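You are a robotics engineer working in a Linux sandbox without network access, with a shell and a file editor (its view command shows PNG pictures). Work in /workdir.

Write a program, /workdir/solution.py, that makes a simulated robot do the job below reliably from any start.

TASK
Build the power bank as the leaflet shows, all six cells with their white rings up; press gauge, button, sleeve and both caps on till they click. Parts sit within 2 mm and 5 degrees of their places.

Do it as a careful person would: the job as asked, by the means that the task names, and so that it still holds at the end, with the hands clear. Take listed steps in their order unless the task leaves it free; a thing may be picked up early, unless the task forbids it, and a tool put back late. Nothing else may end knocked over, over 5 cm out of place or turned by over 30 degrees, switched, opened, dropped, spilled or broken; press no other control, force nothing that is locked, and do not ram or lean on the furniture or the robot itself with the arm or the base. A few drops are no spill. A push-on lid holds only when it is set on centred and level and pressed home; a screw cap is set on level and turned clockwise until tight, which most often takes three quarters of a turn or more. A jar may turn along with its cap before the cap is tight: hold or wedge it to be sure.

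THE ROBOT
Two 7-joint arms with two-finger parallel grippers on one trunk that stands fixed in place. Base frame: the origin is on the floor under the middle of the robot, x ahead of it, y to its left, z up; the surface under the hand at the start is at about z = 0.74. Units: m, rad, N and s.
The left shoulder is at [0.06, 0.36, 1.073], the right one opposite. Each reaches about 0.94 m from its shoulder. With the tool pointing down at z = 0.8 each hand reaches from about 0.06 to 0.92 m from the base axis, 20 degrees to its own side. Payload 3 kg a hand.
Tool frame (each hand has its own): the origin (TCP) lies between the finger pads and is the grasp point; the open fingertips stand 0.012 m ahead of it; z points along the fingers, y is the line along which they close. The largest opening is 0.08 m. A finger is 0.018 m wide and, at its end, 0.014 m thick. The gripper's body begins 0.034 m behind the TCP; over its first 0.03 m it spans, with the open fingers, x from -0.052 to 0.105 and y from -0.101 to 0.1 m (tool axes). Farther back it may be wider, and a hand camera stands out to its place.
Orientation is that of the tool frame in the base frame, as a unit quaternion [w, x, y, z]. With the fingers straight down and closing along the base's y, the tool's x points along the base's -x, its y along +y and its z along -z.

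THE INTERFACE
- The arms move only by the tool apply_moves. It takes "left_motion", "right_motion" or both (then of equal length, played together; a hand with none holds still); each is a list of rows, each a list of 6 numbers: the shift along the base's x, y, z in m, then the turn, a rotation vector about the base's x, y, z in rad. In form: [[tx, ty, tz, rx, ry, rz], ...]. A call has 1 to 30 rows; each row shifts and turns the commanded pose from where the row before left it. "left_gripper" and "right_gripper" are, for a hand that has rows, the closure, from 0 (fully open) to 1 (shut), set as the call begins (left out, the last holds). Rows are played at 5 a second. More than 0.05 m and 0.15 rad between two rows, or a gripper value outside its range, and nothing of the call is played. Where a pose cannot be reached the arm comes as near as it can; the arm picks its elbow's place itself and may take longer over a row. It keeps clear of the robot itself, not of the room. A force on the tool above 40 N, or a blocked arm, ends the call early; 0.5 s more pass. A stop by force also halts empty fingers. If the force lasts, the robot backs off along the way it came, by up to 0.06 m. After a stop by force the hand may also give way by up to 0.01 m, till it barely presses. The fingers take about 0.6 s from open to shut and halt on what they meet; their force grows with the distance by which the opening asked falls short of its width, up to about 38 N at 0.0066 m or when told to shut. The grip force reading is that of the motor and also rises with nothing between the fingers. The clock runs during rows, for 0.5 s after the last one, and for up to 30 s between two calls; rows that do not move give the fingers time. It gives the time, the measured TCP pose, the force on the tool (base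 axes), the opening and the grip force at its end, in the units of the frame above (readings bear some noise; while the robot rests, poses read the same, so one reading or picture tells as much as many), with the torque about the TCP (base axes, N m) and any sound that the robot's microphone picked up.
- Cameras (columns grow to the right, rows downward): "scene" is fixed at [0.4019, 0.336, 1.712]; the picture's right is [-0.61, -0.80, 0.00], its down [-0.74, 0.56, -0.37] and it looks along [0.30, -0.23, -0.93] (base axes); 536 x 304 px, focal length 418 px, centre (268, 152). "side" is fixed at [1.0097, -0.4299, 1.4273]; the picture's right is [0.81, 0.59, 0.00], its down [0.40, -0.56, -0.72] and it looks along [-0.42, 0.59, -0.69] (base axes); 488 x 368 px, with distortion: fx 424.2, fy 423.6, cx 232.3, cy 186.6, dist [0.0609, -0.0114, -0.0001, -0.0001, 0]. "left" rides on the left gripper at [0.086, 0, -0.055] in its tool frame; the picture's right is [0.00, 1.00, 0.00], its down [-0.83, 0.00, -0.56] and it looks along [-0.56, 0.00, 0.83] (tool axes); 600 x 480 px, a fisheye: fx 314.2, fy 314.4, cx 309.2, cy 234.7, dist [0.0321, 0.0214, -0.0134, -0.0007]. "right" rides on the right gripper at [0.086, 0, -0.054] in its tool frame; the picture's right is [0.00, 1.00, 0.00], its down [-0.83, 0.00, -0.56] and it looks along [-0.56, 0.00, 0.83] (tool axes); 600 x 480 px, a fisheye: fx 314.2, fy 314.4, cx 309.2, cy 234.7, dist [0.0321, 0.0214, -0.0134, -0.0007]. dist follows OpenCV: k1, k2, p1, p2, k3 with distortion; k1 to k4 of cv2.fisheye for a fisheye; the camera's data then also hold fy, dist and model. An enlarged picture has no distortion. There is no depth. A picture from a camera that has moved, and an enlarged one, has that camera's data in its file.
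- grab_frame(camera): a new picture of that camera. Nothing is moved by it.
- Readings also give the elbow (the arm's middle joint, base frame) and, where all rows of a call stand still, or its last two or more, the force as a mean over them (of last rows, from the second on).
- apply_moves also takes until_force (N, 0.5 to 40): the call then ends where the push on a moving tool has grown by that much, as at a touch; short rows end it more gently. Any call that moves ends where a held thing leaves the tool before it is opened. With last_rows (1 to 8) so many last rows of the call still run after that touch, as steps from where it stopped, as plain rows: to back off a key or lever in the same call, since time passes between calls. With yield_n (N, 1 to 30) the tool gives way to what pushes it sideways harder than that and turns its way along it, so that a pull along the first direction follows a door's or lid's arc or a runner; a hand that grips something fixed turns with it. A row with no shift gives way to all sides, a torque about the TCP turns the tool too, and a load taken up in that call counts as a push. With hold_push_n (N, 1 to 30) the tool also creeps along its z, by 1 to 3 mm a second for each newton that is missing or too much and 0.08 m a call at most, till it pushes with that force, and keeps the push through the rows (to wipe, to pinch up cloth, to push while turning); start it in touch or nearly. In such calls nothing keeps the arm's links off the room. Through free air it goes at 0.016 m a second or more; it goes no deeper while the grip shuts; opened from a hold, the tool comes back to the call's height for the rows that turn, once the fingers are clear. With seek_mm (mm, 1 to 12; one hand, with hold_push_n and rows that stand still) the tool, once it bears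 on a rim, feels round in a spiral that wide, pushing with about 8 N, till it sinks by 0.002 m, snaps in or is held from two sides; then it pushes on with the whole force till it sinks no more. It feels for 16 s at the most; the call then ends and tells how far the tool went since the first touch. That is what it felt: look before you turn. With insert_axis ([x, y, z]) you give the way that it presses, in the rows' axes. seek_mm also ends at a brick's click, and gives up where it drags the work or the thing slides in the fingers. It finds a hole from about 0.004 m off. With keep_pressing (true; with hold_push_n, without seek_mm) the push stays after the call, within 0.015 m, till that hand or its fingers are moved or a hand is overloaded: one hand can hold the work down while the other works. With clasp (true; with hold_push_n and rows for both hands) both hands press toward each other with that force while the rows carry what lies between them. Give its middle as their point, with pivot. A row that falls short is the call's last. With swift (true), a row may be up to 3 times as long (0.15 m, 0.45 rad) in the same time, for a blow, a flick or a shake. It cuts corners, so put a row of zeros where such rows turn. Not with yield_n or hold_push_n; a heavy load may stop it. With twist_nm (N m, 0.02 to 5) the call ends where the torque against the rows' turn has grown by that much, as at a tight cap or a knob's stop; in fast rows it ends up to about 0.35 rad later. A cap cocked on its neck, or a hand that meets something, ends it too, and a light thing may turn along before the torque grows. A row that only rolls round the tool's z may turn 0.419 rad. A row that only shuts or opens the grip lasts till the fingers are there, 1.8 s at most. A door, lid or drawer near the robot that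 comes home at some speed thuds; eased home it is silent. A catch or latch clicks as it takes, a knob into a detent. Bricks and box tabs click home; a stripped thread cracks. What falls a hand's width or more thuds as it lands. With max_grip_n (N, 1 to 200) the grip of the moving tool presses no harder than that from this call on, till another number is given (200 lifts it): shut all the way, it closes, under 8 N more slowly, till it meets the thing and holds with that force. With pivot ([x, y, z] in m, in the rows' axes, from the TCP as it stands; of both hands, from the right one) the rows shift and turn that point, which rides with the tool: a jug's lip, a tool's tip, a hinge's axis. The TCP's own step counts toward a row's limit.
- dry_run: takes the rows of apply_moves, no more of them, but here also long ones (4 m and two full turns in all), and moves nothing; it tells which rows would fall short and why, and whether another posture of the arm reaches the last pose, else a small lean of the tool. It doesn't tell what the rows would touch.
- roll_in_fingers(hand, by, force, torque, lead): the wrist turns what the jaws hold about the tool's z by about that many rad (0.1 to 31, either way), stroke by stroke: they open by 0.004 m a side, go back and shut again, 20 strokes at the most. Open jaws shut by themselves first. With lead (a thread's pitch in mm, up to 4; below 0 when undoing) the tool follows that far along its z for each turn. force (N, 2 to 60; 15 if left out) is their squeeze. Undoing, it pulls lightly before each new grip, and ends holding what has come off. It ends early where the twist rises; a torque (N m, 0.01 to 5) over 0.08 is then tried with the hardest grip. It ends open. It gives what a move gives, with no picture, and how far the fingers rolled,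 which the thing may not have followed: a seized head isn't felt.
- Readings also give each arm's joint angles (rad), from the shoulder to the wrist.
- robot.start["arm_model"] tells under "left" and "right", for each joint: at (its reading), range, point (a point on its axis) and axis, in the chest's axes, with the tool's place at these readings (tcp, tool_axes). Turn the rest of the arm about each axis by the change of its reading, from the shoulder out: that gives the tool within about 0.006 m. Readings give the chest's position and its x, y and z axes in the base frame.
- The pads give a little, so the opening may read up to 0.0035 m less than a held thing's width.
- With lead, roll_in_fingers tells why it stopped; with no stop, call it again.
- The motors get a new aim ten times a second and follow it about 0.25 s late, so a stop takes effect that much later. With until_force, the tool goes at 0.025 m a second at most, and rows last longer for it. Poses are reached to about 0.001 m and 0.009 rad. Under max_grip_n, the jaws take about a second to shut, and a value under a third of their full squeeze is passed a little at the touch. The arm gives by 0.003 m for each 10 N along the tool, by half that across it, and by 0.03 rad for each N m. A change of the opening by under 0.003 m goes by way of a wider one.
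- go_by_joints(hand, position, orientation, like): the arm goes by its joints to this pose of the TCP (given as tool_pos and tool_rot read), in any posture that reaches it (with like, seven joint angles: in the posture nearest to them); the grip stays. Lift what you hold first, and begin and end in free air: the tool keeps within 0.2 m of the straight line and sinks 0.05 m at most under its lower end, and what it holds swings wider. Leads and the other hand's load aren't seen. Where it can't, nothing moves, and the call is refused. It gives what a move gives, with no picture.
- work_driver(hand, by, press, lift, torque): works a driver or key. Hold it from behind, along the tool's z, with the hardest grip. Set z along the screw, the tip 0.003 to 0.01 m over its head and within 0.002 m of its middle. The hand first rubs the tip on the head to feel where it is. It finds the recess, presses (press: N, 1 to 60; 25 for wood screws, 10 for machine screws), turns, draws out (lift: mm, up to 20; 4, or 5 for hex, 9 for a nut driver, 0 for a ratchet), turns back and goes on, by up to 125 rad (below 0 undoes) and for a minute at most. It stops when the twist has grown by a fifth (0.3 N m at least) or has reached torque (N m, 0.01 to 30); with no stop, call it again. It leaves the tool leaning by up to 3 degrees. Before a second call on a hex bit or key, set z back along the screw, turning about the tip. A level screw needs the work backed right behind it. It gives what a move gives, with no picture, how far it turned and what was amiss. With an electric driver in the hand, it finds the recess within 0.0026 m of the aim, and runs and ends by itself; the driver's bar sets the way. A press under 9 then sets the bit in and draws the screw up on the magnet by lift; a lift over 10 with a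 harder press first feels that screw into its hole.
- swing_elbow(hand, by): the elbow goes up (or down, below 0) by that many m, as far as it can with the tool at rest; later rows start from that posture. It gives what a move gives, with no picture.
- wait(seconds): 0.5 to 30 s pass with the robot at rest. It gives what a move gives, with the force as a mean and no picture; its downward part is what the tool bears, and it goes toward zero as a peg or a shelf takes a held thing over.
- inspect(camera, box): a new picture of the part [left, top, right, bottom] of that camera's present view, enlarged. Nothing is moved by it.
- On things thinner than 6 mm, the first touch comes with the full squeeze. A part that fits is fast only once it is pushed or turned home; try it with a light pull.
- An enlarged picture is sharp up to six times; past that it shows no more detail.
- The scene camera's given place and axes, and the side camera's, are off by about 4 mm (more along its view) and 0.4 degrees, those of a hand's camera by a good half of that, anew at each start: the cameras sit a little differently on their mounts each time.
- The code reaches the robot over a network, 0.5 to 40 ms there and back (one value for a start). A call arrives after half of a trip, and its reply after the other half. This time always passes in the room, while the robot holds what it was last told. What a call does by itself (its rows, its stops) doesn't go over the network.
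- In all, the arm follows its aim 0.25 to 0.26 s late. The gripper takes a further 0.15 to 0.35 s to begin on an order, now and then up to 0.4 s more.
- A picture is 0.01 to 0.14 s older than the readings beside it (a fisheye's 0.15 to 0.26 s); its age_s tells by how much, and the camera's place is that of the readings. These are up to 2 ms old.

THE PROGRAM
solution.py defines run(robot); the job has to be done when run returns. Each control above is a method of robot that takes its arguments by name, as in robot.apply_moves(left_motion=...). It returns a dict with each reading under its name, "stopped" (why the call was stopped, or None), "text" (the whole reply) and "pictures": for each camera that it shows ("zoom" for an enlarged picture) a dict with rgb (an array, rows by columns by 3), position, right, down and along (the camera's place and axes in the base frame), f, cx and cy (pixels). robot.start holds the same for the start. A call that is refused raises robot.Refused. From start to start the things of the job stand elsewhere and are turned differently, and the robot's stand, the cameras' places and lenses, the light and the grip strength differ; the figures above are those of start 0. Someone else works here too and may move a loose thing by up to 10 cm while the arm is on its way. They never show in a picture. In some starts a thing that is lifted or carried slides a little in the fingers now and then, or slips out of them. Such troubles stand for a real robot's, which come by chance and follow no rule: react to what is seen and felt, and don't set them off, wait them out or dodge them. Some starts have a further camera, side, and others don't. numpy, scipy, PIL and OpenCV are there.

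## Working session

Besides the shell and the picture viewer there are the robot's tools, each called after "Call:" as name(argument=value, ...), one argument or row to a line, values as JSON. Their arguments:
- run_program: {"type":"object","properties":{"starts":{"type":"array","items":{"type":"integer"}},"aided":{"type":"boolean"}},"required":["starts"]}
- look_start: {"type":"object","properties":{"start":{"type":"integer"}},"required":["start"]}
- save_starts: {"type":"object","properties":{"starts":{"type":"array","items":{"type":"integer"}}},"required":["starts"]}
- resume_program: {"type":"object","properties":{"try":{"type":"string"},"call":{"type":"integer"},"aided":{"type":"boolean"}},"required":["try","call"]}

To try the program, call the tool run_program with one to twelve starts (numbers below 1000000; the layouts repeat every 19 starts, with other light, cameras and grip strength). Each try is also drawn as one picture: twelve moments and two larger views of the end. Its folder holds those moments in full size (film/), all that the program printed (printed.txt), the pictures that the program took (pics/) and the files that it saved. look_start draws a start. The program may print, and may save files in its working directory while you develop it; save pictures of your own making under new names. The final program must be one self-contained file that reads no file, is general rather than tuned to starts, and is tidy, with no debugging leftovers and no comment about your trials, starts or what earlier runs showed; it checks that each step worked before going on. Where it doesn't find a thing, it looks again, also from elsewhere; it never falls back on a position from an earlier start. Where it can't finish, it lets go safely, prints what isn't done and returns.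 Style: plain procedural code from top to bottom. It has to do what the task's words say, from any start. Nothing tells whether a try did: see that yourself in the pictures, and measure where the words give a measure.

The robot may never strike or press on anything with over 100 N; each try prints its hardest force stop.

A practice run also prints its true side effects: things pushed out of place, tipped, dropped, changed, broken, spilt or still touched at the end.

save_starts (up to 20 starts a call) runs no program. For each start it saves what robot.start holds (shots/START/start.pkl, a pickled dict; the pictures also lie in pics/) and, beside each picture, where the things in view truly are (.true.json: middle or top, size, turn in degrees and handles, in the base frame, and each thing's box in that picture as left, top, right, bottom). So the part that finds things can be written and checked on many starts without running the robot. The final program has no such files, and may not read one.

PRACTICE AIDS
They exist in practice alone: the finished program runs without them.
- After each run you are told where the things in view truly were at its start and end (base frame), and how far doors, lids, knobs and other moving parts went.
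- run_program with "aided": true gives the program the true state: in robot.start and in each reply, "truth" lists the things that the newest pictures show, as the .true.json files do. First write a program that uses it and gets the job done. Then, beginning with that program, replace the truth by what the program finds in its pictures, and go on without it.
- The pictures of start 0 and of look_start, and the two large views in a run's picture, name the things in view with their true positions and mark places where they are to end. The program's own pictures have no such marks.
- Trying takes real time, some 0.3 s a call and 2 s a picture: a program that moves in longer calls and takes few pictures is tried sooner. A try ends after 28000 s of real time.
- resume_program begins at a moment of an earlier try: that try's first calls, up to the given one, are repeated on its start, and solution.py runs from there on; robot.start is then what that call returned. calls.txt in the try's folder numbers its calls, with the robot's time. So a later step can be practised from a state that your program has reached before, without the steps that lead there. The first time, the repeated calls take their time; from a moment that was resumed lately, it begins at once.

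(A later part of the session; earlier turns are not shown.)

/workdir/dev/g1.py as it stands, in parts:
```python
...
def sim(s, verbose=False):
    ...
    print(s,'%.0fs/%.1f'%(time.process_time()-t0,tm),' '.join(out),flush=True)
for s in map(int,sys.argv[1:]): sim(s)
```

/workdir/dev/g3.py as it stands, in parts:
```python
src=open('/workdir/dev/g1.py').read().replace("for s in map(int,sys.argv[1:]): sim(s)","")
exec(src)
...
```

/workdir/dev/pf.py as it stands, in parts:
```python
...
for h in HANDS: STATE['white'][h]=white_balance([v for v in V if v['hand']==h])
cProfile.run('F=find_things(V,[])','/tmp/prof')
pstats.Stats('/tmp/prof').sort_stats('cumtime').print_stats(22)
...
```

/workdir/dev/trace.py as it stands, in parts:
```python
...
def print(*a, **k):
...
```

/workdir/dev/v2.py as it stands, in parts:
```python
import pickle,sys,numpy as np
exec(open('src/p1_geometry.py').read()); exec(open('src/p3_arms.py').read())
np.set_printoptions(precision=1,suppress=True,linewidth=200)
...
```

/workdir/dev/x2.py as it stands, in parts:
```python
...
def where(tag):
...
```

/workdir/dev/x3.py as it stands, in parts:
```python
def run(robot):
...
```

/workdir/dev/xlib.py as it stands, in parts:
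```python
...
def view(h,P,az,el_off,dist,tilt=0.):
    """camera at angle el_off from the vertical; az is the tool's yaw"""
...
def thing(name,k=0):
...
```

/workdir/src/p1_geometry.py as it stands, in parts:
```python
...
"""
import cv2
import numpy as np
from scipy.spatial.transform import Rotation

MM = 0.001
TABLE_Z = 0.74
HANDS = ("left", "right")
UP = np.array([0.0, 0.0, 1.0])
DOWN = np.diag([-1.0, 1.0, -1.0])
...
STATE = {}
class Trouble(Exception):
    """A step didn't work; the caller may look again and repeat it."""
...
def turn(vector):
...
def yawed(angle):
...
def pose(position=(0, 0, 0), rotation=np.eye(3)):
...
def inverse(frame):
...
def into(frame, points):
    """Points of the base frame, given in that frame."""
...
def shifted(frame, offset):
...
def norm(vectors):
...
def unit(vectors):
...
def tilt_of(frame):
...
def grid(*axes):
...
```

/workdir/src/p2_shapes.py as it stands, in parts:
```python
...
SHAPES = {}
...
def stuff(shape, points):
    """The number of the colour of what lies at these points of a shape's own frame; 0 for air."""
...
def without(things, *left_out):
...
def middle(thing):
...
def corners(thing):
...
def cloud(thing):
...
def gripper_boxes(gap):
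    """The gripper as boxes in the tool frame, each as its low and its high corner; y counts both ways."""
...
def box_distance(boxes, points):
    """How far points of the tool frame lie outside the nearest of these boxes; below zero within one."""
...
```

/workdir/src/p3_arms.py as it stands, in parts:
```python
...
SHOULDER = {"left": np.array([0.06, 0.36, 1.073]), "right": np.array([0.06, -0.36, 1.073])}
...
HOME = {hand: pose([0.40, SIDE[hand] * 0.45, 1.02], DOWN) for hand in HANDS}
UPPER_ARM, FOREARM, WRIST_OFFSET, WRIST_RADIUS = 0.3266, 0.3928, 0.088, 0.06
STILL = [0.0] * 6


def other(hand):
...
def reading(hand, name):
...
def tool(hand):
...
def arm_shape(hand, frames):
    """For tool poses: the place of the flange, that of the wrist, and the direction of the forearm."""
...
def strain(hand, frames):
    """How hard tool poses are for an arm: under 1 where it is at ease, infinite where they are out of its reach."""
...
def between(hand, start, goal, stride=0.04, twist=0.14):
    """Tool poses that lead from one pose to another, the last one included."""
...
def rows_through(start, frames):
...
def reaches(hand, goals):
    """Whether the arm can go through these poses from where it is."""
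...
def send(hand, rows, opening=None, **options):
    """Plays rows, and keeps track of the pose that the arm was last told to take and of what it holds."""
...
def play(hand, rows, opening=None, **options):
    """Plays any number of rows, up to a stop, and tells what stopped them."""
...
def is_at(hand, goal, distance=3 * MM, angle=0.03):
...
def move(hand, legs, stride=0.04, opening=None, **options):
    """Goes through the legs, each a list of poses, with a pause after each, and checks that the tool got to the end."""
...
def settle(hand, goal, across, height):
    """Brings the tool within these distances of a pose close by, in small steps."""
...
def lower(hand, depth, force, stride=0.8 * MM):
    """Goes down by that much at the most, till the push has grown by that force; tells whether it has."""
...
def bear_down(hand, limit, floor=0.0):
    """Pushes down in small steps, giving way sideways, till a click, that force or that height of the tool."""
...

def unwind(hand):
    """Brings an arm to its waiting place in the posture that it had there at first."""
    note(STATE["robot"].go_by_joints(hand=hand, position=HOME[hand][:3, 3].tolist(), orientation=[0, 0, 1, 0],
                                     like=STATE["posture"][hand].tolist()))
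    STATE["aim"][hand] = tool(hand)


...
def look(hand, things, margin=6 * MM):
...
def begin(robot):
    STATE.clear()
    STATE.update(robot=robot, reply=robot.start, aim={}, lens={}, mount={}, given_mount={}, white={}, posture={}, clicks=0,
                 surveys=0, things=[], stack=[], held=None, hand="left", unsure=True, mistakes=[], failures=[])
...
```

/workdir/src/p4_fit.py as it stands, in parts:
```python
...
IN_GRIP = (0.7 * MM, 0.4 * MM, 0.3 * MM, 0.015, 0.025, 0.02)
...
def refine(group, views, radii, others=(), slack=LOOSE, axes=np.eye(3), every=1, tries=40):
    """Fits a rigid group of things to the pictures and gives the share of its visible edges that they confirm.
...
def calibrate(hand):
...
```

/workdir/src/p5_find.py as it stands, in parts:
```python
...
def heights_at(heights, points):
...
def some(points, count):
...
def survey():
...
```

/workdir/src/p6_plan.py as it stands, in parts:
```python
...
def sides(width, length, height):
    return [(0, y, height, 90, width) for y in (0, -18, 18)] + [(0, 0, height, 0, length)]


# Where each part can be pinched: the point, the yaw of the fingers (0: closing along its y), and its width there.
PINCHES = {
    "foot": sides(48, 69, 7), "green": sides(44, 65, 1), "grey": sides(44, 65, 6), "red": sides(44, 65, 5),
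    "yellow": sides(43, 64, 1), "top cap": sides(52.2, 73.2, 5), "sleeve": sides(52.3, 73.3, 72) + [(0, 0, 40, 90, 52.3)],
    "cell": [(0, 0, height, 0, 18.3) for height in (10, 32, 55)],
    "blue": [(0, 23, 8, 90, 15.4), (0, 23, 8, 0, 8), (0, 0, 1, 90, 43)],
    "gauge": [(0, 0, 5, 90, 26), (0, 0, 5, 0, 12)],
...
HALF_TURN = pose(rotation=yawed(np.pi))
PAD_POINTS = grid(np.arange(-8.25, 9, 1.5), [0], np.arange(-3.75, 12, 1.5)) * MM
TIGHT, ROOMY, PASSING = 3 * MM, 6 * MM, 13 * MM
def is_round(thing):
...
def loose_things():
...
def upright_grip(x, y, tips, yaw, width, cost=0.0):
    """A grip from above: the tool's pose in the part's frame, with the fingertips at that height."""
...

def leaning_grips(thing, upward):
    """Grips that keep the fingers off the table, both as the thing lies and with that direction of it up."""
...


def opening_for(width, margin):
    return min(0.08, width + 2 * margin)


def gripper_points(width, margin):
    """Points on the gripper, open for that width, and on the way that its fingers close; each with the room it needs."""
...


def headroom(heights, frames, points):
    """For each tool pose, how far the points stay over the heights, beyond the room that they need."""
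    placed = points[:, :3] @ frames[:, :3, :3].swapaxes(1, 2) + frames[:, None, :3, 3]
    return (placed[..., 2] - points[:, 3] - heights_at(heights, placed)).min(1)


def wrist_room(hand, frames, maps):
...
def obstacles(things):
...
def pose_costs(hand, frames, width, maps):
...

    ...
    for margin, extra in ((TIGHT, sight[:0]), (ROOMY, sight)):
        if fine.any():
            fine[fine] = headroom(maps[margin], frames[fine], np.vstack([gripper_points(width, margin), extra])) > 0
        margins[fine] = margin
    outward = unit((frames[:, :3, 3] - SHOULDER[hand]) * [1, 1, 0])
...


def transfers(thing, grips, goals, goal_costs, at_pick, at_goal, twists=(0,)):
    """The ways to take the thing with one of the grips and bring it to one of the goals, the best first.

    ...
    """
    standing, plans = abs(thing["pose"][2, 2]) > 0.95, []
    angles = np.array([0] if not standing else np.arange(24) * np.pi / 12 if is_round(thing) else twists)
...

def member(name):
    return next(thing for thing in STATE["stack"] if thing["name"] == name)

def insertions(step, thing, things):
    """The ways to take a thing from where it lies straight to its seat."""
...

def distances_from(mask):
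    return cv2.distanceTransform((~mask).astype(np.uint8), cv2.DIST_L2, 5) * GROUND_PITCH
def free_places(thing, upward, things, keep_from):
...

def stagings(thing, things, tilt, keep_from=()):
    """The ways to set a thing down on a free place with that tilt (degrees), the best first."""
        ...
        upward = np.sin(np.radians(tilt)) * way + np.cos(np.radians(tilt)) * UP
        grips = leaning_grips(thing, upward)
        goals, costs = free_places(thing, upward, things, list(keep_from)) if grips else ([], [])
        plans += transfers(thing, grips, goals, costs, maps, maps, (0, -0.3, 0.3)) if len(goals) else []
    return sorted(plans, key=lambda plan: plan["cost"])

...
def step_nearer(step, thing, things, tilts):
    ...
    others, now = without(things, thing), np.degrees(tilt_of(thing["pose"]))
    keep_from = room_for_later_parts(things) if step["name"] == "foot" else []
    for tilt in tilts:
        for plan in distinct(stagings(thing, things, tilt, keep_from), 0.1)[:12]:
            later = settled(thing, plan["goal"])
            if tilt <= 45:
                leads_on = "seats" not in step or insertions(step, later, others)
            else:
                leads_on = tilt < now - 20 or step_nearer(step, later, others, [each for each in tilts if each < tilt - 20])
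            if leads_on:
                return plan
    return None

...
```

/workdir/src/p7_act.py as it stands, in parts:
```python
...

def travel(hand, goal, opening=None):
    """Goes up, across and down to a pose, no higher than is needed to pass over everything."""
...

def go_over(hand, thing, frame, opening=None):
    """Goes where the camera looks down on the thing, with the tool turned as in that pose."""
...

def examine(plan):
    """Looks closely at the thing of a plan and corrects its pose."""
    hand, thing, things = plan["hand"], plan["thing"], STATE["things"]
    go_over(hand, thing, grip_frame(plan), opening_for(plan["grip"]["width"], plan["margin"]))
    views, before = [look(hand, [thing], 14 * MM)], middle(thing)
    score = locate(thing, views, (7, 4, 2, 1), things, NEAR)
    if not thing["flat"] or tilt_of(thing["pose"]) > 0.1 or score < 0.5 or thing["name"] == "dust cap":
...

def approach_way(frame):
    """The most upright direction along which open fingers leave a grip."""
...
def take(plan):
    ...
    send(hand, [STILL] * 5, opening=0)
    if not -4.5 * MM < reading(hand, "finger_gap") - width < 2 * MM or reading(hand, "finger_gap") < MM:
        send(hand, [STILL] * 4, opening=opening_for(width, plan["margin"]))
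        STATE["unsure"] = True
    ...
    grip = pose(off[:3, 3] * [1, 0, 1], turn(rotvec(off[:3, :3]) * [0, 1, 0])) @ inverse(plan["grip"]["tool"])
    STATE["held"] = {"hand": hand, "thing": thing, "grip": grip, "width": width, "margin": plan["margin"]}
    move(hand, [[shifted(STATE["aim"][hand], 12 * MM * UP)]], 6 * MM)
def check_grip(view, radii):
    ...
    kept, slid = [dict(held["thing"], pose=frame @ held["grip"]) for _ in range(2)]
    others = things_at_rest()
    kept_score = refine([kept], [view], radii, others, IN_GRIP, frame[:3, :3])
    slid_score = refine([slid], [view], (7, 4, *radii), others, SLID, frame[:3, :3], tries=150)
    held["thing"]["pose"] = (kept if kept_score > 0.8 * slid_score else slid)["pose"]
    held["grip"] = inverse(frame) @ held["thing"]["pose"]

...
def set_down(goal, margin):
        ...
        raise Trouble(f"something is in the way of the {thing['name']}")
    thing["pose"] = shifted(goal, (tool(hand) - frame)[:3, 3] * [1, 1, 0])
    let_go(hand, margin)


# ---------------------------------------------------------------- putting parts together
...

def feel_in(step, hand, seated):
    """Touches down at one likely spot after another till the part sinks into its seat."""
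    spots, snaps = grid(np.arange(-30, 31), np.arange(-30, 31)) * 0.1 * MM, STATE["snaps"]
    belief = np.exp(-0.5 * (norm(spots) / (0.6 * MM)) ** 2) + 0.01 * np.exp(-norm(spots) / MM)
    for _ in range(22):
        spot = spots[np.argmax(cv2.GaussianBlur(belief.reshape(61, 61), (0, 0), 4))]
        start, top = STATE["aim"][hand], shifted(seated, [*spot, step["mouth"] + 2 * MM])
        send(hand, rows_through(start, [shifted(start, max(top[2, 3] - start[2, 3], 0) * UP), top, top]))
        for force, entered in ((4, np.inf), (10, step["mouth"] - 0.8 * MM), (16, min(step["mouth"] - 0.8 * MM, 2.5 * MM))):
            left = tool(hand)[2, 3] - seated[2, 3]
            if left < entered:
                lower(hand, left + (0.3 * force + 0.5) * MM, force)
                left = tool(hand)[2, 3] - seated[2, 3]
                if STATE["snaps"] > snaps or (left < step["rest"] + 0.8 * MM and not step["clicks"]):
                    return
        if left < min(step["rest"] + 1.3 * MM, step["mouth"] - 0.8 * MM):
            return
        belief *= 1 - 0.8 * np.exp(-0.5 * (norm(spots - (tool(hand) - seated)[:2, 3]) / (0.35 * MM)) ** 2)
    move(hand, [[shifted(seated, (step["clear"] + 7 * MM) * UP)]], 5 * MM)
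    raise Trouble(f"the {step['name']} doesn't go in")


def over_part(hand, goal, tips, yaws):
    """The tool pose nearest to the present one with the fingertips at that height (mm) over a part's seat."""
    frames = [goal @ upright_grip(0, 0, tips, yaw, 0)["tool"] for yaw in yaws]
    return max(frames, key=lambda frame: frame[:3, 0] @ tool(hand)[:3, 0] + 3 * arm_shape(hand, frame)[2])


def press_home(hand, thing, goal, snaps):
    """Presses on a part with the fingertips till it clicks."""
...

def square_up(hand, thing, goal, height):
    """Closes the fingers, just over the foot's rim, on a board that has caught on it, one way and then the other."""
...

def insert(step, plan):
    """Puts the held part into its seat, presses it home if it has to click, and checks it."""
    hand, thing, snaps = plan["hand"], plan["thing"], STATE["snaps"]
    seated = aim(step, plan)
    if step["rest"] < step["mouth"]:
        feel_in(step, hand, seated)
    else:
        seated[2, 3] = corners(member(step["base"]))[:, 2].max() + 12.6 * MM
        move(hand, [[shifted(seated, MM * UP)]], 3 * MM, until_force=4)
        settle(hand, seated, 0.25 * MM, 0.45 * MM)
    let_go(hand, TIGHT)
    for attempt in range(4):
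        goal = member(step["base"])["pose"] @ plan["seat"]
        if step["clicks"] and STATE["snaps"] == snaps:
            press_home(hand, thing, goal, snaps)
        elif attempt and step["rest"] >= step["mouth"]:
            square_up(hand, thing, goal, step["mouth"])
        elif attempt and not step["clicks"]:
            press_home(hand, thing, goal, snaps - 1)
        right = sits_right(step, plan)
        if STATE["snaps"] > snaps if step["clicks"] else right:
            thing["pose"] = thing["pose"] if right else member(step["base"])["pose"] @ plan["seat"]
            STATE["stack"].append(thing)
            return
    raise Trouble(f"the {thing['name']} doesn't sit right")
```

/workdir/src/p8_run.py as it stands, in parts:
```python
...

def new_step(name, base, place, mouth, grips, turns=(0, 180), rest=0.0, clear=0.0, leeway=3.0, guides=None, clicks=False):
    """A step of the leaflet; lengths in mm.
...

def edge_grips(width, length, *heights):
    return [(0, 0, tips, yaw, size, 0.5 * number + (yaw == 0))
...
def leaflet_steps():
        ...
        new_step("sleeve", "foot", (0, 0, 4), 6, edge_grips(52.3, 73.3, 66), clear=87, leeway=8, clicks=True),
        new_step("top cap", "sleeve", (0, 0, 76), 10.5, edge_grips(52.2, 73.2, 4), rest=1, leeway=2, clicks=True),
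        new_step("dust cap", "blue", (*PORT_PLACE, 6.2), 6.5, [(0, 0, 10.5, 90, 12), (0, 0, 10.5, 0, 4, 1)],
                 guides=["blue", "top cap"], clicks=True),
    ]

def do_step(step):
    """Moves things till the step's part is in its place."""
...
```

```bash
cd /workdir; python3 - <<'EOF'
def rep(a,b,n=1):
    global s
    assert s.count(a)==n,(s.count(a),a)
    s=s.replace(a,b)
p='src/p1_geometry.py'; s=open(p).read()
rep("import cv2\n","from functools import lru_cache\n\nimport cv2\n")
open(p,'w').write(s)
p='src/p6_plan.py'; s=open(p).read()
a=s.index('def leaning_grips('); b=s.index('def opening_for(')
s=s[:a]+'''@lru_cache(maxsize=None)
def pinches_of(name):
    """All grips at a part's pinches, leaning or not, that get enough of it between the pads, grouped by their direction."""
    shape, groups = SHAPES[name], []
    points = some(shape["cloud"], 400)
    offsets = grid(np.arange(-8, 9, 2), [0], np.arange(-14, -3, 0.75)) * MM
    for *centre, yaw, width in PINCHES[name]:
        for lean in np.arange(48) * np.pi / 24:
            rotation = yawed(np.radians(yaw)) @ turn([0, lean, 0]) @ DOWN
            places = np.array(centre) * MM + offsets @ rotation.T
            pads = places[:, None] + (PAD_POINTS + [0, (width / 2 - 0.6) * MM, 0]) @ rotation.T
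            area = 2.25 * np.sum(stuff(shape, pads) > 0, 1)
            room = box_distance(gripper_boxes((width + 2) * MM), (points - places[:, None]) @ rotation).min(1)
            costs = 1.4 - np.sqrt(np.minimum(area / 150, 1)) + 20 * np.abs(offsets[:, 0]) + (width > 62) + norm(np.array(centre[:2])) / 60
            fine = (area > 8) & (room > 0.4 * MM)
            groups.append((np.array(centre) * MM, width * MM, rotation, places[fine], offsets[fine, 0], costs[fine]))
    return groups


def leaning_grips(thing, upward):
    """Grips that keep the fingers off the table, both as the thing lies and with that direction of it up.

    For each direction these are the best grip, the best that clears a tray's edge, and those set off to either side.
    """
    ups, grips = np.array([thing["pose"][2, :3], upward]), []
    floors = (thing["shape"]["cloud"] @ ups.T).min(0)
    for centre, width, rotation, places, offsets, costs in pinches_of(thing["name"]):
        if (ups @ rotation[:, 2]).max() < -0.17 and len(places):
            tips = grid([-9, 9], np.array([-1, 1]) * (width / MM / 2 + 17), [12]) * MM @ rotation.T
            clearance = ((places[:, None] + tips) @ ups.T - floors).min(1)
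            costs = costs - np.minimum(clearance.min(1) / (6 * MM), 0.4)
            choices = [(clearance.min(1) > 0.45 * MM) & (clearance[:, 0] > rise) & side
                       for rise in (0, 5.6 * MM) for side in (True, offsets < -3 * MM, offsets > 3 * MM)]
            grips += [{"tool": pose(places[best], rotation), "centre": centre, "width": width, "cost": costs[best]}
                      for best in {np.argmin(costs + 9 * ~choice) for choice in choices if choice.any()}]
    return grips


'''+s[b:]
rep("def gripper_points(","@lru_cache(maxsize=200)\ndef gripper_points(")
rep('''    placed = points[:, :3] @ frames[:, :3, :3].swapaxes(1, 2) + frames[:, None, :3, 3]
    return (placed[..., 2] - points[:, 3] - heights_at(heights, placed)).min(1)
''','''    placed = frames[:, :3].astype(np.float32) @ np.r_[points[:, :3].T, np.ones((1, len(points)))].astype(np.float32)
    return (placed[:, 2] - points[:, 3] - heights_at(heights, placed.swapaxes(1, 2))).min(1)
''')
rep('''        if fine.any():
            fine[fine] = headroom(maps[margin], frames[fine], np.vstack([gripper_points(width, margin), extra])) > 0
''','''        for points in (gripper_points(width, margin)[::23], np.vstack([gripper_points(width, margin), extra])):
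            fine[fine] = headroom(maps[margin], frames[fine], points) > 0
''')
a=s.index('    standing, plans = abs('); b=s.index('def member(')
s=s[:a]+'''    standing, picks, plans = abs(thing["pose"][2, 2]) > 0.95, [], []
    angles = np.array([0] if not standing else np.arange(24) * np.pi / 12 if is_round(thing) else twists)
    askew, turns = (angles != 0) & (not is_round(thing)), np.array([pose(rotation=yawed(angle)) for angle in angles])
    for grip in grips + [dict(grip, tool=grip["tool"] @ HALF_TURN) for grip in grips]:
        spins = pose(grip["centre"]) @ turns @ pose(-grip["centre"])
        for hand in HANDS:
            costs, margins = pose_costs(hand, thing["pose"] @ spins @ grip["tool"], grip["width"], at_pick)
            costs[askew] += np.where((margins[askew] == ROOMY) & (grip["width"] < 0.06), 1.5, np.inf)
            best = np.argmin(costs)
            picks.append({"thing": thing, "hand": hand, "grip": grip, "spin": spins[best], "margin": margins[best],
                          "cost": costs[best] + grip["cost"] + 0.2 * (hand != STATE["hand"])})
    for pick in sorted(picks, key=lambda each: each["cost"]):
        if np.isfinite(pick["cost"]) and len(plans) < 150:
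            costs, margins = pose_costs(pick["hand"], goals @ pick["grip"]["tool"], pick["grip"]["width"], at_goal)
            costs += goal_costs + pick["cost"]
            plans += [dict(pick, goal=goals[best], put_margin=margins[best], cost=costs[best])
                      for best in np.argsort(costs)[:10] if np.isfinite(costs[best])]
    return sorted(plans, key=lambda plan: plan["cost"])


'''+s[b:]
open(p,'w').write(s)
EOF
cat > dev/g6.py <<'EOF'
import cProfile,pstats
src=open('/workdir/dev/g1.py').read().replace("for s in map(int,sys.argv[1:]): sim(s)","")
exec(src)
cProfile.run('sim(int(sys.argv[1]))','/tmp/prof'+sys.argv[1]); pstats.Stats('/tmp/prof'+sys.argv[1]).sort_stats('cumtime').print_stats(28)
EOF
python3 dev/g1.py 6 > /tmp/a.txt & python3 dev/g6.py 16 | cut -c1-260 | grep -v '^$'; wait; cat /tmp/a.txt
```

```text
16 285s/191.7 *foo:L1.5/7>8@701,-56 *gre:L1.7@617,-98 gre:R0.6 gre:L0.5 cel:L0.0 cel:L0.2 cel:L0.3 cel:L-0.2 cel:L0.9 *sle:L0.6@608,116 *cel:L2.3/15>15@755,184T90>90 *cel:L4.8/15>75@605,-110T89>0 cel:L-0.0 *red:L6.4/45>45@707,150 red:L0.3 *sle:L1.9@765,155 yel
Tue Dec 22 02:06:12 2026    /tmp/prof16
         49804468 function calls (49804418 primitive calls) in 288.319 seconds
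   Ordered by: cumulative time
   List reduced from 256 to 28 due to restriction <28>
   ncalls  tottime  percall  cumtime  percall filename:lineno(function)
        1    0.000    0.000  288.319  288.319 {built-in method builtins.exec}
        1    0.000    0.000  288.319  288.319 <string>:1(<module>)
        1    0.003    0.003  288.318  288.318 <string>:2(sim)
       24    0.001    0.000  286.538   11.939 /workdir/src/p6_plan.py:307(next_transfer)
       75    0.223    0.003  276.674    3.689 /workdir/src/p6_plan.py:212(stagings)
       39    0.002    0.000  267.997    6.872 /workdir/src/p6_plan.py:276(plan_among)
    96/54    0.016    0.000  260.909    4.832 /workdir/src/p6_plan.py:240(step_nearer)
      123    3.284    0.027  217.186    1.766 /workdir/src/p6_plan.py:137(transfers)
    38020   10.635    0.000  212.336    0.006 /workdir/src/p6_plan.py:117(pose_costs)
        2    0.001    0.001  157.623   78.812 /workdir/src/p6_plan.py:288(clearing)
   114060   38.560    0.000  102.889    0.001 /workdir/src/p3_arms.py:23(arm_shape)
    76040    9.389    0.000   99.721    0.001 /workdir/src/p3_arms.py:37(strain)
  2464278   19.195    0.000   48.825    0.000 /workdir/src/p1_geometry.py:67(norm)
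    38020    0.912    0.000   45.213    0.001 /workdir/src/p6_plan.py:100(wrist_room)
   152080    8.517    0.000   40.722    0.000 /workdir/src/p6_plan.py:94(headroom)
    38020    2.359    0.000   39.080    0.001 /workdir/src/p3_arms.py:47(wrist_points)
  1787577   14.020    0.000   38.749    0.000 /workdir/src/p1_geometry.py:71(unit)
       74   17.029    0.230   37.057    0.501 /workdir/src/p6_plan.py:182(free_places)
  2464278   23.417    0.000   23.417    0.000 {built-in method numpy._core._multiarray_umath.c_einsum}
       75    0.929    0.012   23.034    0.307 /workdir/src/p6_plan.py:58(leaning_grips)
   201778    2.907    0.000   22.333    0.000 /workdir/src/p5_find.py:30(heights_at)
        7    3.722    0.532   20.679    2.954 /workdir/src/p6_plan.py:39(pinches_of)
   206144    6.240    0.000   18.074    0.000 /workdir/src/p5_find.py:6(ground_cells)
     1296   15.099    0.012   15.243    0.012 /workdir/src/p2_shapes.py:193(box_distance)
6 72s/9.9 *foo:L1.4/7>8@659,-89 gre:L1.1 *gre:L1.8/7>8@717,36 gre:L-0.1 cel:L-0.2 cel:L-0.0 cel:L0.1 cel:L-0.2 cel:L0.3 *cel:L2.6/22>68@603,113T89>0 cel:L-0.1 red:L0.0 *blu:L1.9@603,188 yel:L-0.1 blu:L-0.0 *gau:L7.0/46>45@608,115T89>90 *gau:L3.6/53>23@603,114T89>15 gau:L-0.1 but:R1.8 *sle:R1.4/19>23@611,119 sle:R-0.2 top:R1.5 *dus:R1.1/15>15@603,113 dus:R-0.2
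```

```bash
cd /workdir; python3 - <<'EOF'
def rep(a,b,n=1):
    global s
    assert s.count(a)==n,(s.count(a),a)
    s=s.replace(a,b)
p='src/p6_plan.py'; s=open(p).read()
rep('''    placed = frames[:, :3].astype(np.float32)''','''    if len(frames) > 400:
        return np.r_[headroom(heights, frames[:400], points), headroom(heights, frames[400:], points)]
    placed = frames[:, :3].astype(np.float32)''')
a=s.index('def transfers('); b=s.index('def member(')
s=s[:a]+'''def picks(thing, grips, maps, twists=(0,)):
    """The ways to take a thing with one of the grips, the best first.

    The fingers may come down turned against a standing thing: by one of the twists, or by any angle if it is round.
    """
    standing, found = abs(thing["pose"][2, 2]) > 0.95, []
    angles = np.array([0] if not standing else np.arange(24) * np.pi / 12 if is_round(thing) else twists)
    askew, turns = (angles != 0) & (not is_round(thing)), np.array([pose(rotation=yawed(angle)) for angle in angles])
    for width in {grip["width"] for grip in grips}:
        group = [dict(grip, tool=grip["tool"] @ flip) for grip in grips if grip["width"] == width for flip in (np.eye(4), HALF_TURN)]
        spins = np.array([pose(grip["centre"]) @ turns @ pose(-grip["centre"]) for grip in group])
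        frames = thing["pose"] @ spins @ np.array([grip["tool"] for grip in group])[:, None]
        for hand in HANDS:
            costs, margins = [each.reshape(len(group), -1) for each in pose_costs(hand, frames.reshape(-1, 4, 4), width, maps)]
            costs[:, askew] += np.where((margins[:, askew] == ROOMY) & (width < 0.06), 1.5, np.inf)
            found += [{"thing": thing, "hand": hand, "grip": grip, "spin": spins[row, best], "margin": margins[row, best],
                       "cost": costs[row, best] + grip["cost"] + 0.2 * (hand != STATE["hand"])}
                      for row, (grip, best) in enumerate(zip(group, costs.argmin(1))) if np.isfinite(costs[row, best])]
    return sorted(found, key=lambda pick: pick["cost"])


def transfers(ways, goals, goal_costs, maps):
    """The ways to take a thing, each completed by those of the goals that it can be brought to, the best first."""
    plans = []
    for pick in ways:
        if len(plans) < 150 and len(goals):
            costs, margins = pose_costs(pick["hand"], goals @ pick["grip"]["tool"], pick["grip"]["width"], maps)
            costs += goal_costs + pick["cost"]
            plans += [dict(pick, goal=goals[best], put_margin=margins[best], cost=costs[best])
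                      for best in np.argsort(costs)[:10] if np.isfinite(costs[best])]
    return sorted(plans, key=lambda plan: plan["cost"])


'''+s[b:]
a=s.index('def insertions('); b=s.index('def distances_from(')
s=s[:a]+'''def insertions(step, thing, things, base=None):
    """The ways to take a thing from where it lies straight to its seat."""
    if tilt_of(thing["pose"]) > 0.35 or "seats" not in step:
        return []
    base, others = base or member(step["base"]), without(things, thing)
    goals = base["pose"] @ step["seats"]
    if thing["name"] == "top cap":
        goals = goals[goals[:, :3, 1] @ member("blue")["pose"][:3, 1] > 0]
    plans = transfers(picks(thing, step["grips"], obstacles(others)), goals, 0, obstacles(without(others, *STATE["stack"])))
    return [dict(plan, seat=inverse(base["pose"]) @ plan["goal"]) for plan in plans]


'''+s[b:]
rep('''        grips = leaning_grips(thing, upward)
        goals, costs = free_places(thing, upward, things, list(keep_from)) if grips else ([], [])
        plans += transfers(thing, grips, goals, costs, maps, maps, (0, -0.3, 0.3)) if len(goals) else []
''','''        ways = picks(thing, leaning_grips(thing, upward), maps, (0, -0.3, 0.3))
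        plans += transfers(ways, *free_places(thing, upward, things, keep_from), maps) if ways else []
''')
rep("def stagings(thing, things, tilt, keep_from=()):","def stagings(thing, things, tilt, keep_from):")
rep('''        for plan in distinct(stagings(thing, things, tilt, keep_from), 0.1)[:12]:
            later = settled(thing, plan["goal"])
            if tilt <= 45:
                leads_on = "seats" not in step or insertions(step, later, others)
            else:
                leads_on = tilt < now - 20 or step_nearer(step, later, others, [each for each in tilts if each < tilt - 20])
            if leads_on:
                return plan
''','''        plans = distinct(stagings(thing, things, tilt, keep_from), 0.1)[:12]
        for plan in plans:
            later = settled(thing, plan["goal"])
            if tilt > 45:
                leads_on = tilt < now - 20 or step_nearer(step, later, others, [each for each in tilts if each < tilt - 20])
            elif "next" in step:
                leads_on = plan["cost"] < plans[0]["cost"] + 1.5 and any(
                    insertions(step["next"], each, others, later) for each in others if each["name"] == step["next"]["name"])
            else:
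                leads_on = insertions(step, later, others)
            if leads_on:
                return plan
        if plans and tilt <= 45 and "next" in step:
            return plans[0]
''')
rep('''room_for_later_parts(things) if step["name"] == "foot" else []''','''room_for_later_parts(things) if "next" in step else []''')
open(p,'w').write(s)

p='src/p7_act.py'; s=open(p).read()
a=s.index('def travel('); b=s.index('def go_over(')
s=s[:a]+'''def shortfall(hand, frames, opening=None):
    """How much higher each of these tool poses has to be for the arm, with what it holds, to pass over everything."""
    maps = obstacles(things_at_rest())
    return -np.minimum(headroom(maps[PASSING], frames, carried_points(hand, opening)), wrist_room(hand, frames, maps))


def travel(hand, goal, opening=None):
    """Goes to a pose, no higher than is needed to pass over everything; with a load it goes slowly and keeps low."""
    start, loaded = STATE["aim"][hand], bool(STATE["held"])
    frames = np.array([start] + between(hand, start, goal, 0.02, 0.12))
    if loaded:
        frames[:, 2, 3] = min(start[2, 3], goal[2, 3])
    needed = maximum_filter1d(frames[:, 2, 3] + shortfall(hand, frames, opening), 5)
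    needed = np.minimum(np.maximum.accumulate(needed), np.maximum.accumulate(needed[::-1])[::-1])
    frames[:, 2, 3] = np.maximum(frames[:, 2, 3], needed)
    if loaded and start[2, 3] > frames[0, 2, 3]:
        frames[:4, 2, 3] = np.maximum(frames[:4, 2, 3], start[2, 3] - 0.02 * np.arange(len(frames[:4])))
    if frames[0, 2, 3] > start[2, 3] + MM:
        move(hand, [[frames[0]]], 0.025)
    descends = frames[-1, 2, 3] > goal[2, 3] + MM
    across = list(frames[1:] if loaded else frames[:0:-2][::-1])
    move(hand, [across] if descends and loaded else [across, [goal]], 0.03 if loaded else 0.045, opening)
    if descends and loaded:
        move(hand, [[goal]], 5 * MM, until_force=6)


def go_home(hand):
    """Takes an arm back to its waiting place, and into its usual posture."""
    if not is_at(hand, HOME[hand], 0.02, 0.2):
        try:
            travel(hand, HOME[hand])
        except Trouble:
            play(hand, [[0, 0, 0.02, 0, 0, 0]] * int(max(1.0 - tool(hand)[2, 3], 0.02) / 0.02))
    if is_wound(hand) or not is_at(hand, HOME[hand], 0.02, 0.2):
        unwind(hand)


def use(hand):
    """Sends the other arm out of the way, and brings this one into its usual posture if it is far from that."""
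    go_home(other(hand))
    if is_wound(hand):
        go_home(hand)
    STATE["hand"] = hand


def viewpoint(hand, thing, rotations, slants):
    """The first tool pose in easy reach from which the camera sees the thing at one of these slants, or None."""
    frames = np.array([pose(middle(thing) + rotation @ ((0.135 + 1.2 * thing["shape"]["radius"]) * np.array(
        [np.sin(slant), 0, -np.cos(slant)]) - STATE["mount"][hand][:3, 3]), rotation) for rotation in rotations for slant in slants])
    rises = np.maximum(shortfall(hand, frames), 0)
    frames[:, 2, 3] += rises
    return next(iter(frames[(rises < 0.1) & (strain(hand, frames) < 1)]), None)


'''+s[b:]
rep('''def examine(plan):
    """Looks closely at the thing of a plan and corrects its pose."""
    hand, thing, things = plan["hand"], plan["thing"], STATE["things"]
    go_over(hand, thing, grip_frame(plan), opening_for(plan["grip"]["width"], plan["margin"]))
    views, before = [look(hand, [thing], 14 * MM)], middle(thing)
''','''def examine(hand, thing):
    """Looks closely at a thing, from where the hand is and if need be from the side, and corrects its pose."""
    things, views, before = STATE["things"], [look(hand, [thing], 14 * MM)], middle(thing)
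''')
rep('''def approach_way(frame):''','''def examine_anyhow(thing):
    """Looks closely at a thing with the nearer hand, turned in any way that suits the arm."""
    hand = min(HANDS, key=lambda each: norm(middle(thing) - SHOULDER[each]))
    use(hand)
    out = unit((middle(thing) - SHOULDER[hand]) * [1, 1, 0])
    goal = viewpoint(hand, thing, [turn(np.cross(out, UP) * lean) @ yawed(np.arctan2(out[1], out[0]) + twist) @ DOWN
                                   for lean in (0, 0.3, 0.6) for twist in (0, -0.7, 0.7)], (0.3, 0.5))
    if goal is None:
        raise Trouble(f"the {thing['name']} is out of reach")
    travel(hand, goal)
    examine(hand, thing)


def approach_way(frame):''')
rep('''    if not -4.5 * MM < reading(hand, "finger_gap") - width < 2 * MM or reading(hand, "finger_gap") < MM:
''','''    gap = float(reading(hand, "finger_gap"))
    if not max(width - 4.5 * MM, MM) < gap < np.ptp(into(frame, cloud(thing))[:, 1]) + 2 * MM:
''')
rep('''"grip": grip, "width": width, "margin": plan["margin"]}''','''"grip": grip, "width": max(width, gap), "up": frame[2, :3]}''')
rep('''    others = things_at_rest()
    kept_score = refine([kept], [view], radii, others, IN_GRIP, frame[:3, :3])
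''','''    others, slack = things_at_rest(), IN_GRIP * np.repeat([1, min(1, kept["shape"]["radius"] / 0.04) ** 2], 3)
    kept_score = refine([kept], [view], radii, others, slack, frame[:3, :3])
''')
rep('''    held["thing"]["pose"] = (kept if kept_score > 0.8 * slid_score else slid)["pose"]
''','''    has_slid = kept_score < 0.8 * slid_score and (slid_score - kept_score) * np.sqrt(slid["marks"]) > 2.2
    held["thing"]["pose"] = (slid if has_slid else kept)["pose"]
''')
rep('''    thing["pose"] = shifted(goal, (tool(hand) - frame)[:3, 3] * [1, 1, 0])
    let_go(hand, margin)
''','''    thing["pose"] = shifted(goal, (tool(hand) - frame)[:3, 3] * [1, 1, 0])
    let_go(hand, margin)
    thing["pose"] = settled(thing, thing["pose"])["pose"]
''')
a=s.index('def feel_in('); b=s.index('def over_part(')
s=s[:a]+'''def feel_in(step, hand, seated):
    """Touches down at one likely spot after another till the part sinks into its seat."""
    spots, clicks, left = grid(np.arange(-30, 31), np.arange(-30, 31)) * 0.1 * MM, STATE["clicks"], step["mouth"]
    belief = np.exp(-0.5 * (norm(spots) / (0.6 * MM)) ** 2) + 0.01 * np.exp(-norm(spots) / MM)
    for _ in range(22):
        spot = spots[np.argmax(cv2.GaussianBlur(belief.reshape(61, 61), (0, 0), 4))]
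        start, top = STATE["aim"][hand], shifted(seated, [*spot, min(left, step["mouth"]) + 2 * MM])
        send(hand, rows_through(start, [shifted(start, max(top[2, 3] - start[2, 3], 0) * UP), top, top]))
        lower(hand, tool(hand)[2, 3] - seated[2, 3] + 1.7 * MM - step["rest"], 4)
        left = tool(hand)[2, 3] - seated[2, 3]
        if STATE["clicks"] == clicks and left < step["mouth"] - 0.8 * MM and (step["clicks"] or left > step["rest"] + 0.8 * MM):
            bear_down(hand, step["push"], seated[2, 3] + step["rest"])
            left = tool(hand)[2, 3] - seated[2, 3]
        if STATE["clicks"] > clicks or left < min(step["rest"] + 1.3 * MM, step["mouth"] - 0.8 * MM):
            return
        belief *= 1 - 0.8 * np.exp(-0.5 * (norm(spots - (tool(hand) - seated)[:2, 3]) / (0.35 * MM)) ** 2)
    move(hand, [[shifted(seated, (step["clear"] + 7 * MM) * UP)]], 5 * MM)
    raise Trouble(f"the {step['name']} doesn't go in")


'''+s[b:]
rep("3 * arm_shape(hand, frame)[2])","3 * (strain(hand, frame) < 1))")
a=s.index('def press_home('); b=s.index('def square_up(')
s=s[:a]+'''def press_home(hand, thing, goal, force):
    """Presses on the middle of a part with the fingertips, up to that force or till it clicks."""
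    frame = over_part(hand, goal, thing["shape"]["height"] / MM, (0, 180) if thing["name"] == "top cap" else (90, 270))
    travel(hand, shifted(frame, 0.015 * UP), 0.035 if thing["name"] in ("grey", "red", "blue", "sleeve") else 0.0)
    if lower(hand, 0.018, 3, 1.5 * MM) and tool(hand)[2, 3] < frame[2, 3] + 7 * MM:
        bear_down(hand, force)
    move(hand, [[shifted(frame, 0.02 * UP)]], 0.01)


'''+s[b:]
a=s.index('def insert(')
s=s[:a]+'''def insert(step, plan):
    """Puts the held part into its seat, presses it home if it has to click, and checks it."""
    hand, thing = plan["hand"], plan["thing"]
    joined = [each for each in STATE["stack"] if each["step"].get("clicks")]
    seated, wanted = aim(step, plan), len(joined) + step["clicks"]
    if step["rest"] < step["mouth"]:
        feel_in(step, hand, seated)
    else:
        seated[2, 3] = corners(member(step["base"]))[:, 2].max() + 12.6 * MM
        move(hand, [[shifted(seated, MM * UP)]], 3 * MM, until_force=4)
        settle(hand, seated, 0.25 * MM, 0.45 * MM)
    let_go(hand, TIGHT if thing["name"] == "cell" else ROOMY)
    for attempt in range(3):
        goal = member(step["base"])["pose"] @ plan["seat"]
        if attempt and step["rest"] >= step["mouth"]:
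            square_up(hand, thing, goal, step["mouth"])
        elif attempt or STATE["clicks"] < wanted:
            press_home(hand, thing, goal, (15 if step["clicks"] else 7) + 3 * attempt)
        for each in joined[:-3:-1] if attempt else []:
            if STATE["clicks"] < wanted:
                press_home(hand, each, each["pose"], 15 + 3 * attempt)
        right, clicked = sits_right(step, plan), step["clicks"] and STATE["clicks"] >= wanted
        if right and (clicked or not step["clicks"]) or attempt == 2 and (right or clicked):
            if STATE["clicks"] < wanted:
                print(f"The {thing['name']} is pressed home, but a click is missing.")
            STATE["clicks"] = wanted
            thing.update(step=step, pose=thing["pose"] if right else member(step["base"])["pose"] @ plan["seat"])
            STATE["stack"].append(thing)
            return
    raise Trouble(f"the {thing['name']} doesn't sit right")

'''
open(p,'w').write(s)

p='src/p1_geometry.py'; s=open(p).read()
rep("from scipy.spatial","from scipy.ndimage import maximum_filter1d\nfrom scipy.spatial")
open(p,'w').write(s)

p='src/p3_arms.py'; s=open(p).read()
rep('''def unwind(hand):''','''def is_wound(hand):
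    """Whether the arm has wound itself far round about its upper arm or its forearm."""
    return np.abs(reading(hand, "joint angles")[[0, 2, 4]]).max() > 1.8


def unwind(hand):''')
open(p,'w').write(s)

p='src/p8_run.py'; s=open(p).read()
a=s.index('def new_step('); b=s.index('def edge_grips(')
s=s[:a]+'''def new_step(name, base, place, mouth, grips, turns=(0, 180), rest=0.0, clear=0.0, leeway=3.0, push=10.0, guides=None,
             clicks=False):
    """A step of the leaflet; lengths in mm.

    The part goes to that place of its base. Mouth, rest and clear are heights over this seat: where it begins to go in,
    where the fingers let it go, and where it is clear of the stack. It may slide in the fingers by the leeway, and they
    push it in with that force at the most. The guides are the parts by which its seat is found.
    """
    seats = np.array([pose(np.array(place) * MM, yawed(np.radians(yaw))) for yaw in turns])
    return {"name": name, "base": base, "seats": seats, "mouth": mouth * MM, "rest": rest * MM, "clear": max(clear, mouth) * MM,
            "leeway": leeway * MM, "push": push, "grips": [upright_grip(*grip) for grip in grips], "guides": guides or [base],
            "clicks": clicks}


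'''+s[b:]
rep('''    return [
        {"name": "foot"},
        new_step("green", "foot", (0, 0, 3), 7, edge_grips(44, 65, -0.3, 0.5), rest=7.5, leeway=2),
''','''    green = new_step("green", "foot", (0, 0, 3), 7, edge_grips(44, 65, -0.3, 0.5), rest=7.5, leeway=2)
    return [
        {"name": "foot", "next": green},
        green,
''')
rep("rest=1, leeway=2, clicks=True)","rest=1.3, leeway=3.5, push=5, clicks=True)")
rep('''guides=["blue", "top cap"], clicks=True)''','''rest=1.7, push=7, guides=["blue", "top cap"], clicks=True)''')
a=s.index('def do_step(')
s=s[:a]+'''def is_in_reach(plan):
    """Asks the arm whether it can follow a plan, and notes the pose that it can't take."""
    hand, goals = plan["hand"], []
    for frame in (grip_frame(plan), plan["goal"] @ plan["grip"]["tool"]):
        goals += [shifted(frame, 0.07 * UP), frame, shifted(frame, 0.07 * UP)]
        if not reaches(hand, goals):
            STATE["failures"].append((hand, frame, 5.0))
            return False
    return True


def do_step(step):
    """Moves things till the step's part is in its place."""
    for _ in range(24):
        targets = [thing for thing in loose_things() if thing["name"] == step["name"]]
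        plan = next_transfer(step, targets) if targets else None
        if not plan:
            unexamined = [thing for thing in targets if "views" not in thing]
            if not unexamined:
                STATE["unsure"] = True
                raise Trouble(f"there is no way to take the {step['name']}" if targets else f"the {step['name']} was not found")
            examine_anyhow(unexamined[0])
            continue
        hand, thing = plan["hand"], plan["thing"]
        use(hand)
        if not is_in_reach(plan):
            continue
        STATE["trying"] = [(hand, grip_frame(plan), 0.7)]
        if not any(view["hand"] == hand for view in thing.get("views", [])):
            go_over(hand, thing, grip_frame(plan), opening_for(plan["grip"]["width"], plan["margin"]))
            examine(hand, thing)
            continue
        take(plan)
        if "seat" in plan:
            insert(step, plan)
            return
        set_down(plan["goal"], plan["put_margin"])
        if thing["name"] == step["name"] == "foot" and tilt_of(thing["pose"]) < 0.1:
            go_over(hand, thing, tool(hand))
            examine(hand, thing)
            if thing["flat"] and tilt_of(thing["pose"]) < 0.1:
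                thing["step"] = step
                STATE["stack"].append(thing)
                return
    raise Trouble(f"the {step['name']} doesn't come nearer to its place")


def free_hand():
    """Sets down what is held on a free place: flat, or else with the tool leaning as it did when it took it."""
    held = STATE["held"]
    hand, thing, maps = held["hand"], held["thing"], obstacles(things_at_rest())
    move(hand, [[shifted(tool(hand), 0.015 * UP)]], 5 * MM)
    maps[TIGHT] = np.where(maps[TIGHT] < TABLE_Z + 6 * MM, maps[TIGHT] - 3 * MM, maps[TIGHT])
    axis = np.argmax(np.abs(thing["pose"][2, :3]))
    for upward in (np.eye(3)[axis] * np.sign(thing["pose"][2, axis]), held["up"] @ held["grip"][:3, :3]):
        pick = {"hand": hand, "grip": {"tool": inverse(held["grip"]), "width": held["width"]}, "cost": 0.0}
        for plan in transfers([pick], *free_places(thing, upward, STATE["things"], []), maps):
            if reaches(hand, [plan["goal"] @ pick["grip"]["tool"]]):
                return set_down(plan["goal"], plan["put_margin"])
    raise Trouble(f"there is no free place for the {thing['name']}")


def clear_hands():
    """Leaves both hands empty and away from the table."""
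    for attempt in range(4):
        try:
            if STATE["held"] and attempt < 3:
                free_hand()
            elif STATE["held"]:
                STATE["unsure"], hand = True, STATE["held"]["hand"]
                lower(hand, tool(hand)[2, 3] - TABLE_Z, 3, 4 * MM)
                let_go(hand, TIGHT)
            for hand in (STATE["hand"], other(STATE["hand"])):
                go_home(hand)
            return
        except (Trouble, STATE["robot"].Refused) as trouble:
            print(f"While clearing the hands: {trouble}.")


def steps_left(steps):
    return without(steps, *[thing["step"] for thing in STATE["stack"]])


def build(steps):
    """Does the steps in their order, each again after a setback, till they are done or one has failed too often."""
    setbacks = {id(step): 0 for step in steps}
    while steps_left(steps) and max(setbacks.values()) < 7:
        step = steps_left(steps)[0]
        try:
            if STATE["unsure"] or setbacks[id(step)] > 1:
                survey()
                step = steps_left(steps)[0]
            do_step(step)
            print(f"The {step['name']} is in place.")
        except (Trouble, STATE["robot"].Refused) as trouble:
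            print(f"Trouble with the {step['name']}: {trouble}.")
            setbacks[id(step)] += 1
            STATE["failures"] += STATE.pop("trying", [])
            clear_hands()


def run(robot):
    begin(robot)
    for hand in HANDS:
        move(hand, [[HOME[hand]]], opening=0.08)
        calibrate(hand)
    steps = leaflet_steps()
    build(steps)
    clear_hands()
    left = ", ".join(step["name"] for step in steps_left(steps))
    print(f"Not done: {left}." if left else "The power bank is built.")
'''
open(p,'w').write(s)

p='src/p3_arms.py'; s=open(p).read()
rep('like=STATE["posture"][hand].tolist()','like=EASY_POSTURE')
rep("STILL = [0.0] * 6\n","EASY_POSTURE = [0.0, -0.57, -0.2, 2.75, -0.15, 0.95, -0.15]\nSTILL = [0.0] * 6\n")
rep(" posture={},","")
rep('in the posture that it had there at first','in an easy posture')
open(p,'w').write(s)
EOF
./build.sh; (timeout 560 python3 dev/g1.py 16 6 0 2 4  8 10 12 14  18 > /tmp/ga2.txt 2>&1 ) & timeout 560 python3 dev/g1.py 7 1 3 5  9 11 13 15 17 > /tmp/gb2.txt 2>&1; wait; cat /tmp/ga2.txt /tmp/gb2.txt | sed -E 's/ [a-z]{3}:[LR][0-9.-]+/ ./g'
```

```text
16 16s/3.8 *foo:L1.5/7>8@701,-56 . . . . . . . *cel:L1.5/15>15@599,-124T90>90 *cel:L5.3/15>75@615,-96T89>0 . *red:L7.4/45>45@758,347 . . ./10>0 . . . . .
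6 25s/4.4 *foo:L1.4/7>8@659,-89 . *gre:L1.8/7>8@717,36 . . . . . . *cel:L2.6/22>68@603,113T89>0 . . *blu:L1.9@603,188 . . *gau:L7.0/46>45@608,115T89>90 *gau:L3.6/53>23@603,114T89>15 . . *sle:R1.4/19>23@611,119 . . *dus:R1.1/15>15@603,113 .
0 16s/3.5 *foo:L1.0/7>8@705,-65 . ./6>0 . . . . *cel:L4.1/29>75@597,120T45>0 . *cel:L0.7/15>15@597,120 . . . . *gau:R0.2@597,120 . . *sle:L2.2/26>23@623,146T6>0 . *top:R2.4/8>15@623,146T6>0 . .
2 9s/1.7 *foo:L2.6@644,-104 . . *cel:L4.5/34>75@594,-122T40>0 . . . . . . . . . *gau:R1.8/15>15@666,144 . . . . .
4 9s/1.4 *foo:L1.4/8>8@705,-33 . . . . . . . *cel:L2.4/38>37@594,122 . . . ./5>0 *gau:L2.4@617,147 . *but:R1.7/15>15@615,90 . . ./5>0 .
8 9s/1.3 *foo:L1.1@611,-105 . *gre:L1.9@708,11 . . . . . . . . . . *gau:R0.3@600,116 . . . *top:L1.7@713,8 . .
10 8s/1.5 *foo:L0.9@693,-41 . . . . . . . *cel:L4.9/38>37@594,153 . . . ./5>0 . . . *top:R2.0/19>15@630,189 . .
12 23s/5.7 *foo:L2.4@734,149 *cel:L0.1@617,-96 . . . . . . . *cel:L0.5/15>15@617,-96 . ./7>0 *sle:L1.5@639,-116 . . *gau:R1.2/8>7@696,14 . . . *top:R0.9@693,-3 . !!no way dust cap
14 15s/7.2 *foo:L1.4/7>8@707,-35 . ./4>0 . . . . . . ./13>0 . *sle:L1.4/15>15@630,188 *blu:R4.9/17>8@683,57T12>0 . ./16>0 !!not found button . ./5>0 *dus:R0.7/15>15@599,86 .
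18 7s/1.6 *foo:L2.1@774,144 . . . . . . . . . . . . . *sle:R0.9/7>0@645,-108T7>0 . . .
7 26s/8.5 *foo:L1.9@641,-101 *gre:L2.7@690,-6 . . . . . . . *cel:L1.0/23>22@713,41 . . . ./4>0 . *sle:R1.3/12>15@768,12 *but:R3.3/38>37@596,114 . . ./4>0 .
1 16s/3.8 *foo:L1.8/8>8@728,0 *gre:L2.6@623,-53 . . . . . . . *cel:L2.3/38>37@621,-54 . *red:L1.6/11>15@623,-53 . . . *gau:R0.6@623,-53 . . *sle:R2.8/30>30@623,-53 . . .
3 16s/5.6 *foo:L1.5/15>15@726,-48 . ./5>0 . . . . . *cel:L1.3/23>22@599,-65 . ./4>0 *sle:L1.9@768,150 . ./13>0 *gau:R0.8/21>8@603,111T23>0 . . . . *dus:L2.0/23>23@603,111 .
5 32s/16.2 *cel:L0.1@617,-98 *foo:L4.0/22>23@618,158 *cel:L0.3@699,3 . . . . . . . . *red:L2.1/4>15@617,-98T11>0 . *blu:R1.1/11>7@620,-104T14>0 . . *gau:L0.7/8>7@617,-98 . . ./6>0 . .
9 9s/1.7 *foo:L2.9@785,167 . . . . . . . . *red:L2.8/20>23@630,180T8>0 . . ./7>0 *gau:R3.6/22>22@600,6 . . *sle:R0.7@696,0 . . .
11 12s/2.6 *foo:L1.6@693,144 *gre:L4.6@779,132 . ./7>0 . . . . . . . . ./5>0 *gau:R0.4@606,-108 . *but:R1.1/15>15@606,-108 . *sle:R0.7/8>8@702,-12 . . .
13 19s/4.1 *foo:L2.9/8>8@782,150 *cel:L0.2@681,-3 . *gre:R2.3/15>15@635,159 . . . . . . *cel:L4.1/30>75@603,111T45>0 . . . ./8>0 ./15>0 . *sle:L2.6/22>22@701,-24 . . .
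15 22s/13.0 *blu:L1.0/12>0@617,-98T12>0 *foo:L1.9/8>7@629,161 . . *cel:L2.9/15>75@599,2T89>0 . . . . . *cel:L1.3/22>22@599,2 . . . . . . . . .
17 11s/2.8 *foo:L3.1/15>15@705,14 *gre:L2.6@710,93 . . . . . . . . ./8>0 *blu:L2.5@615,293 . . . . . . .
```

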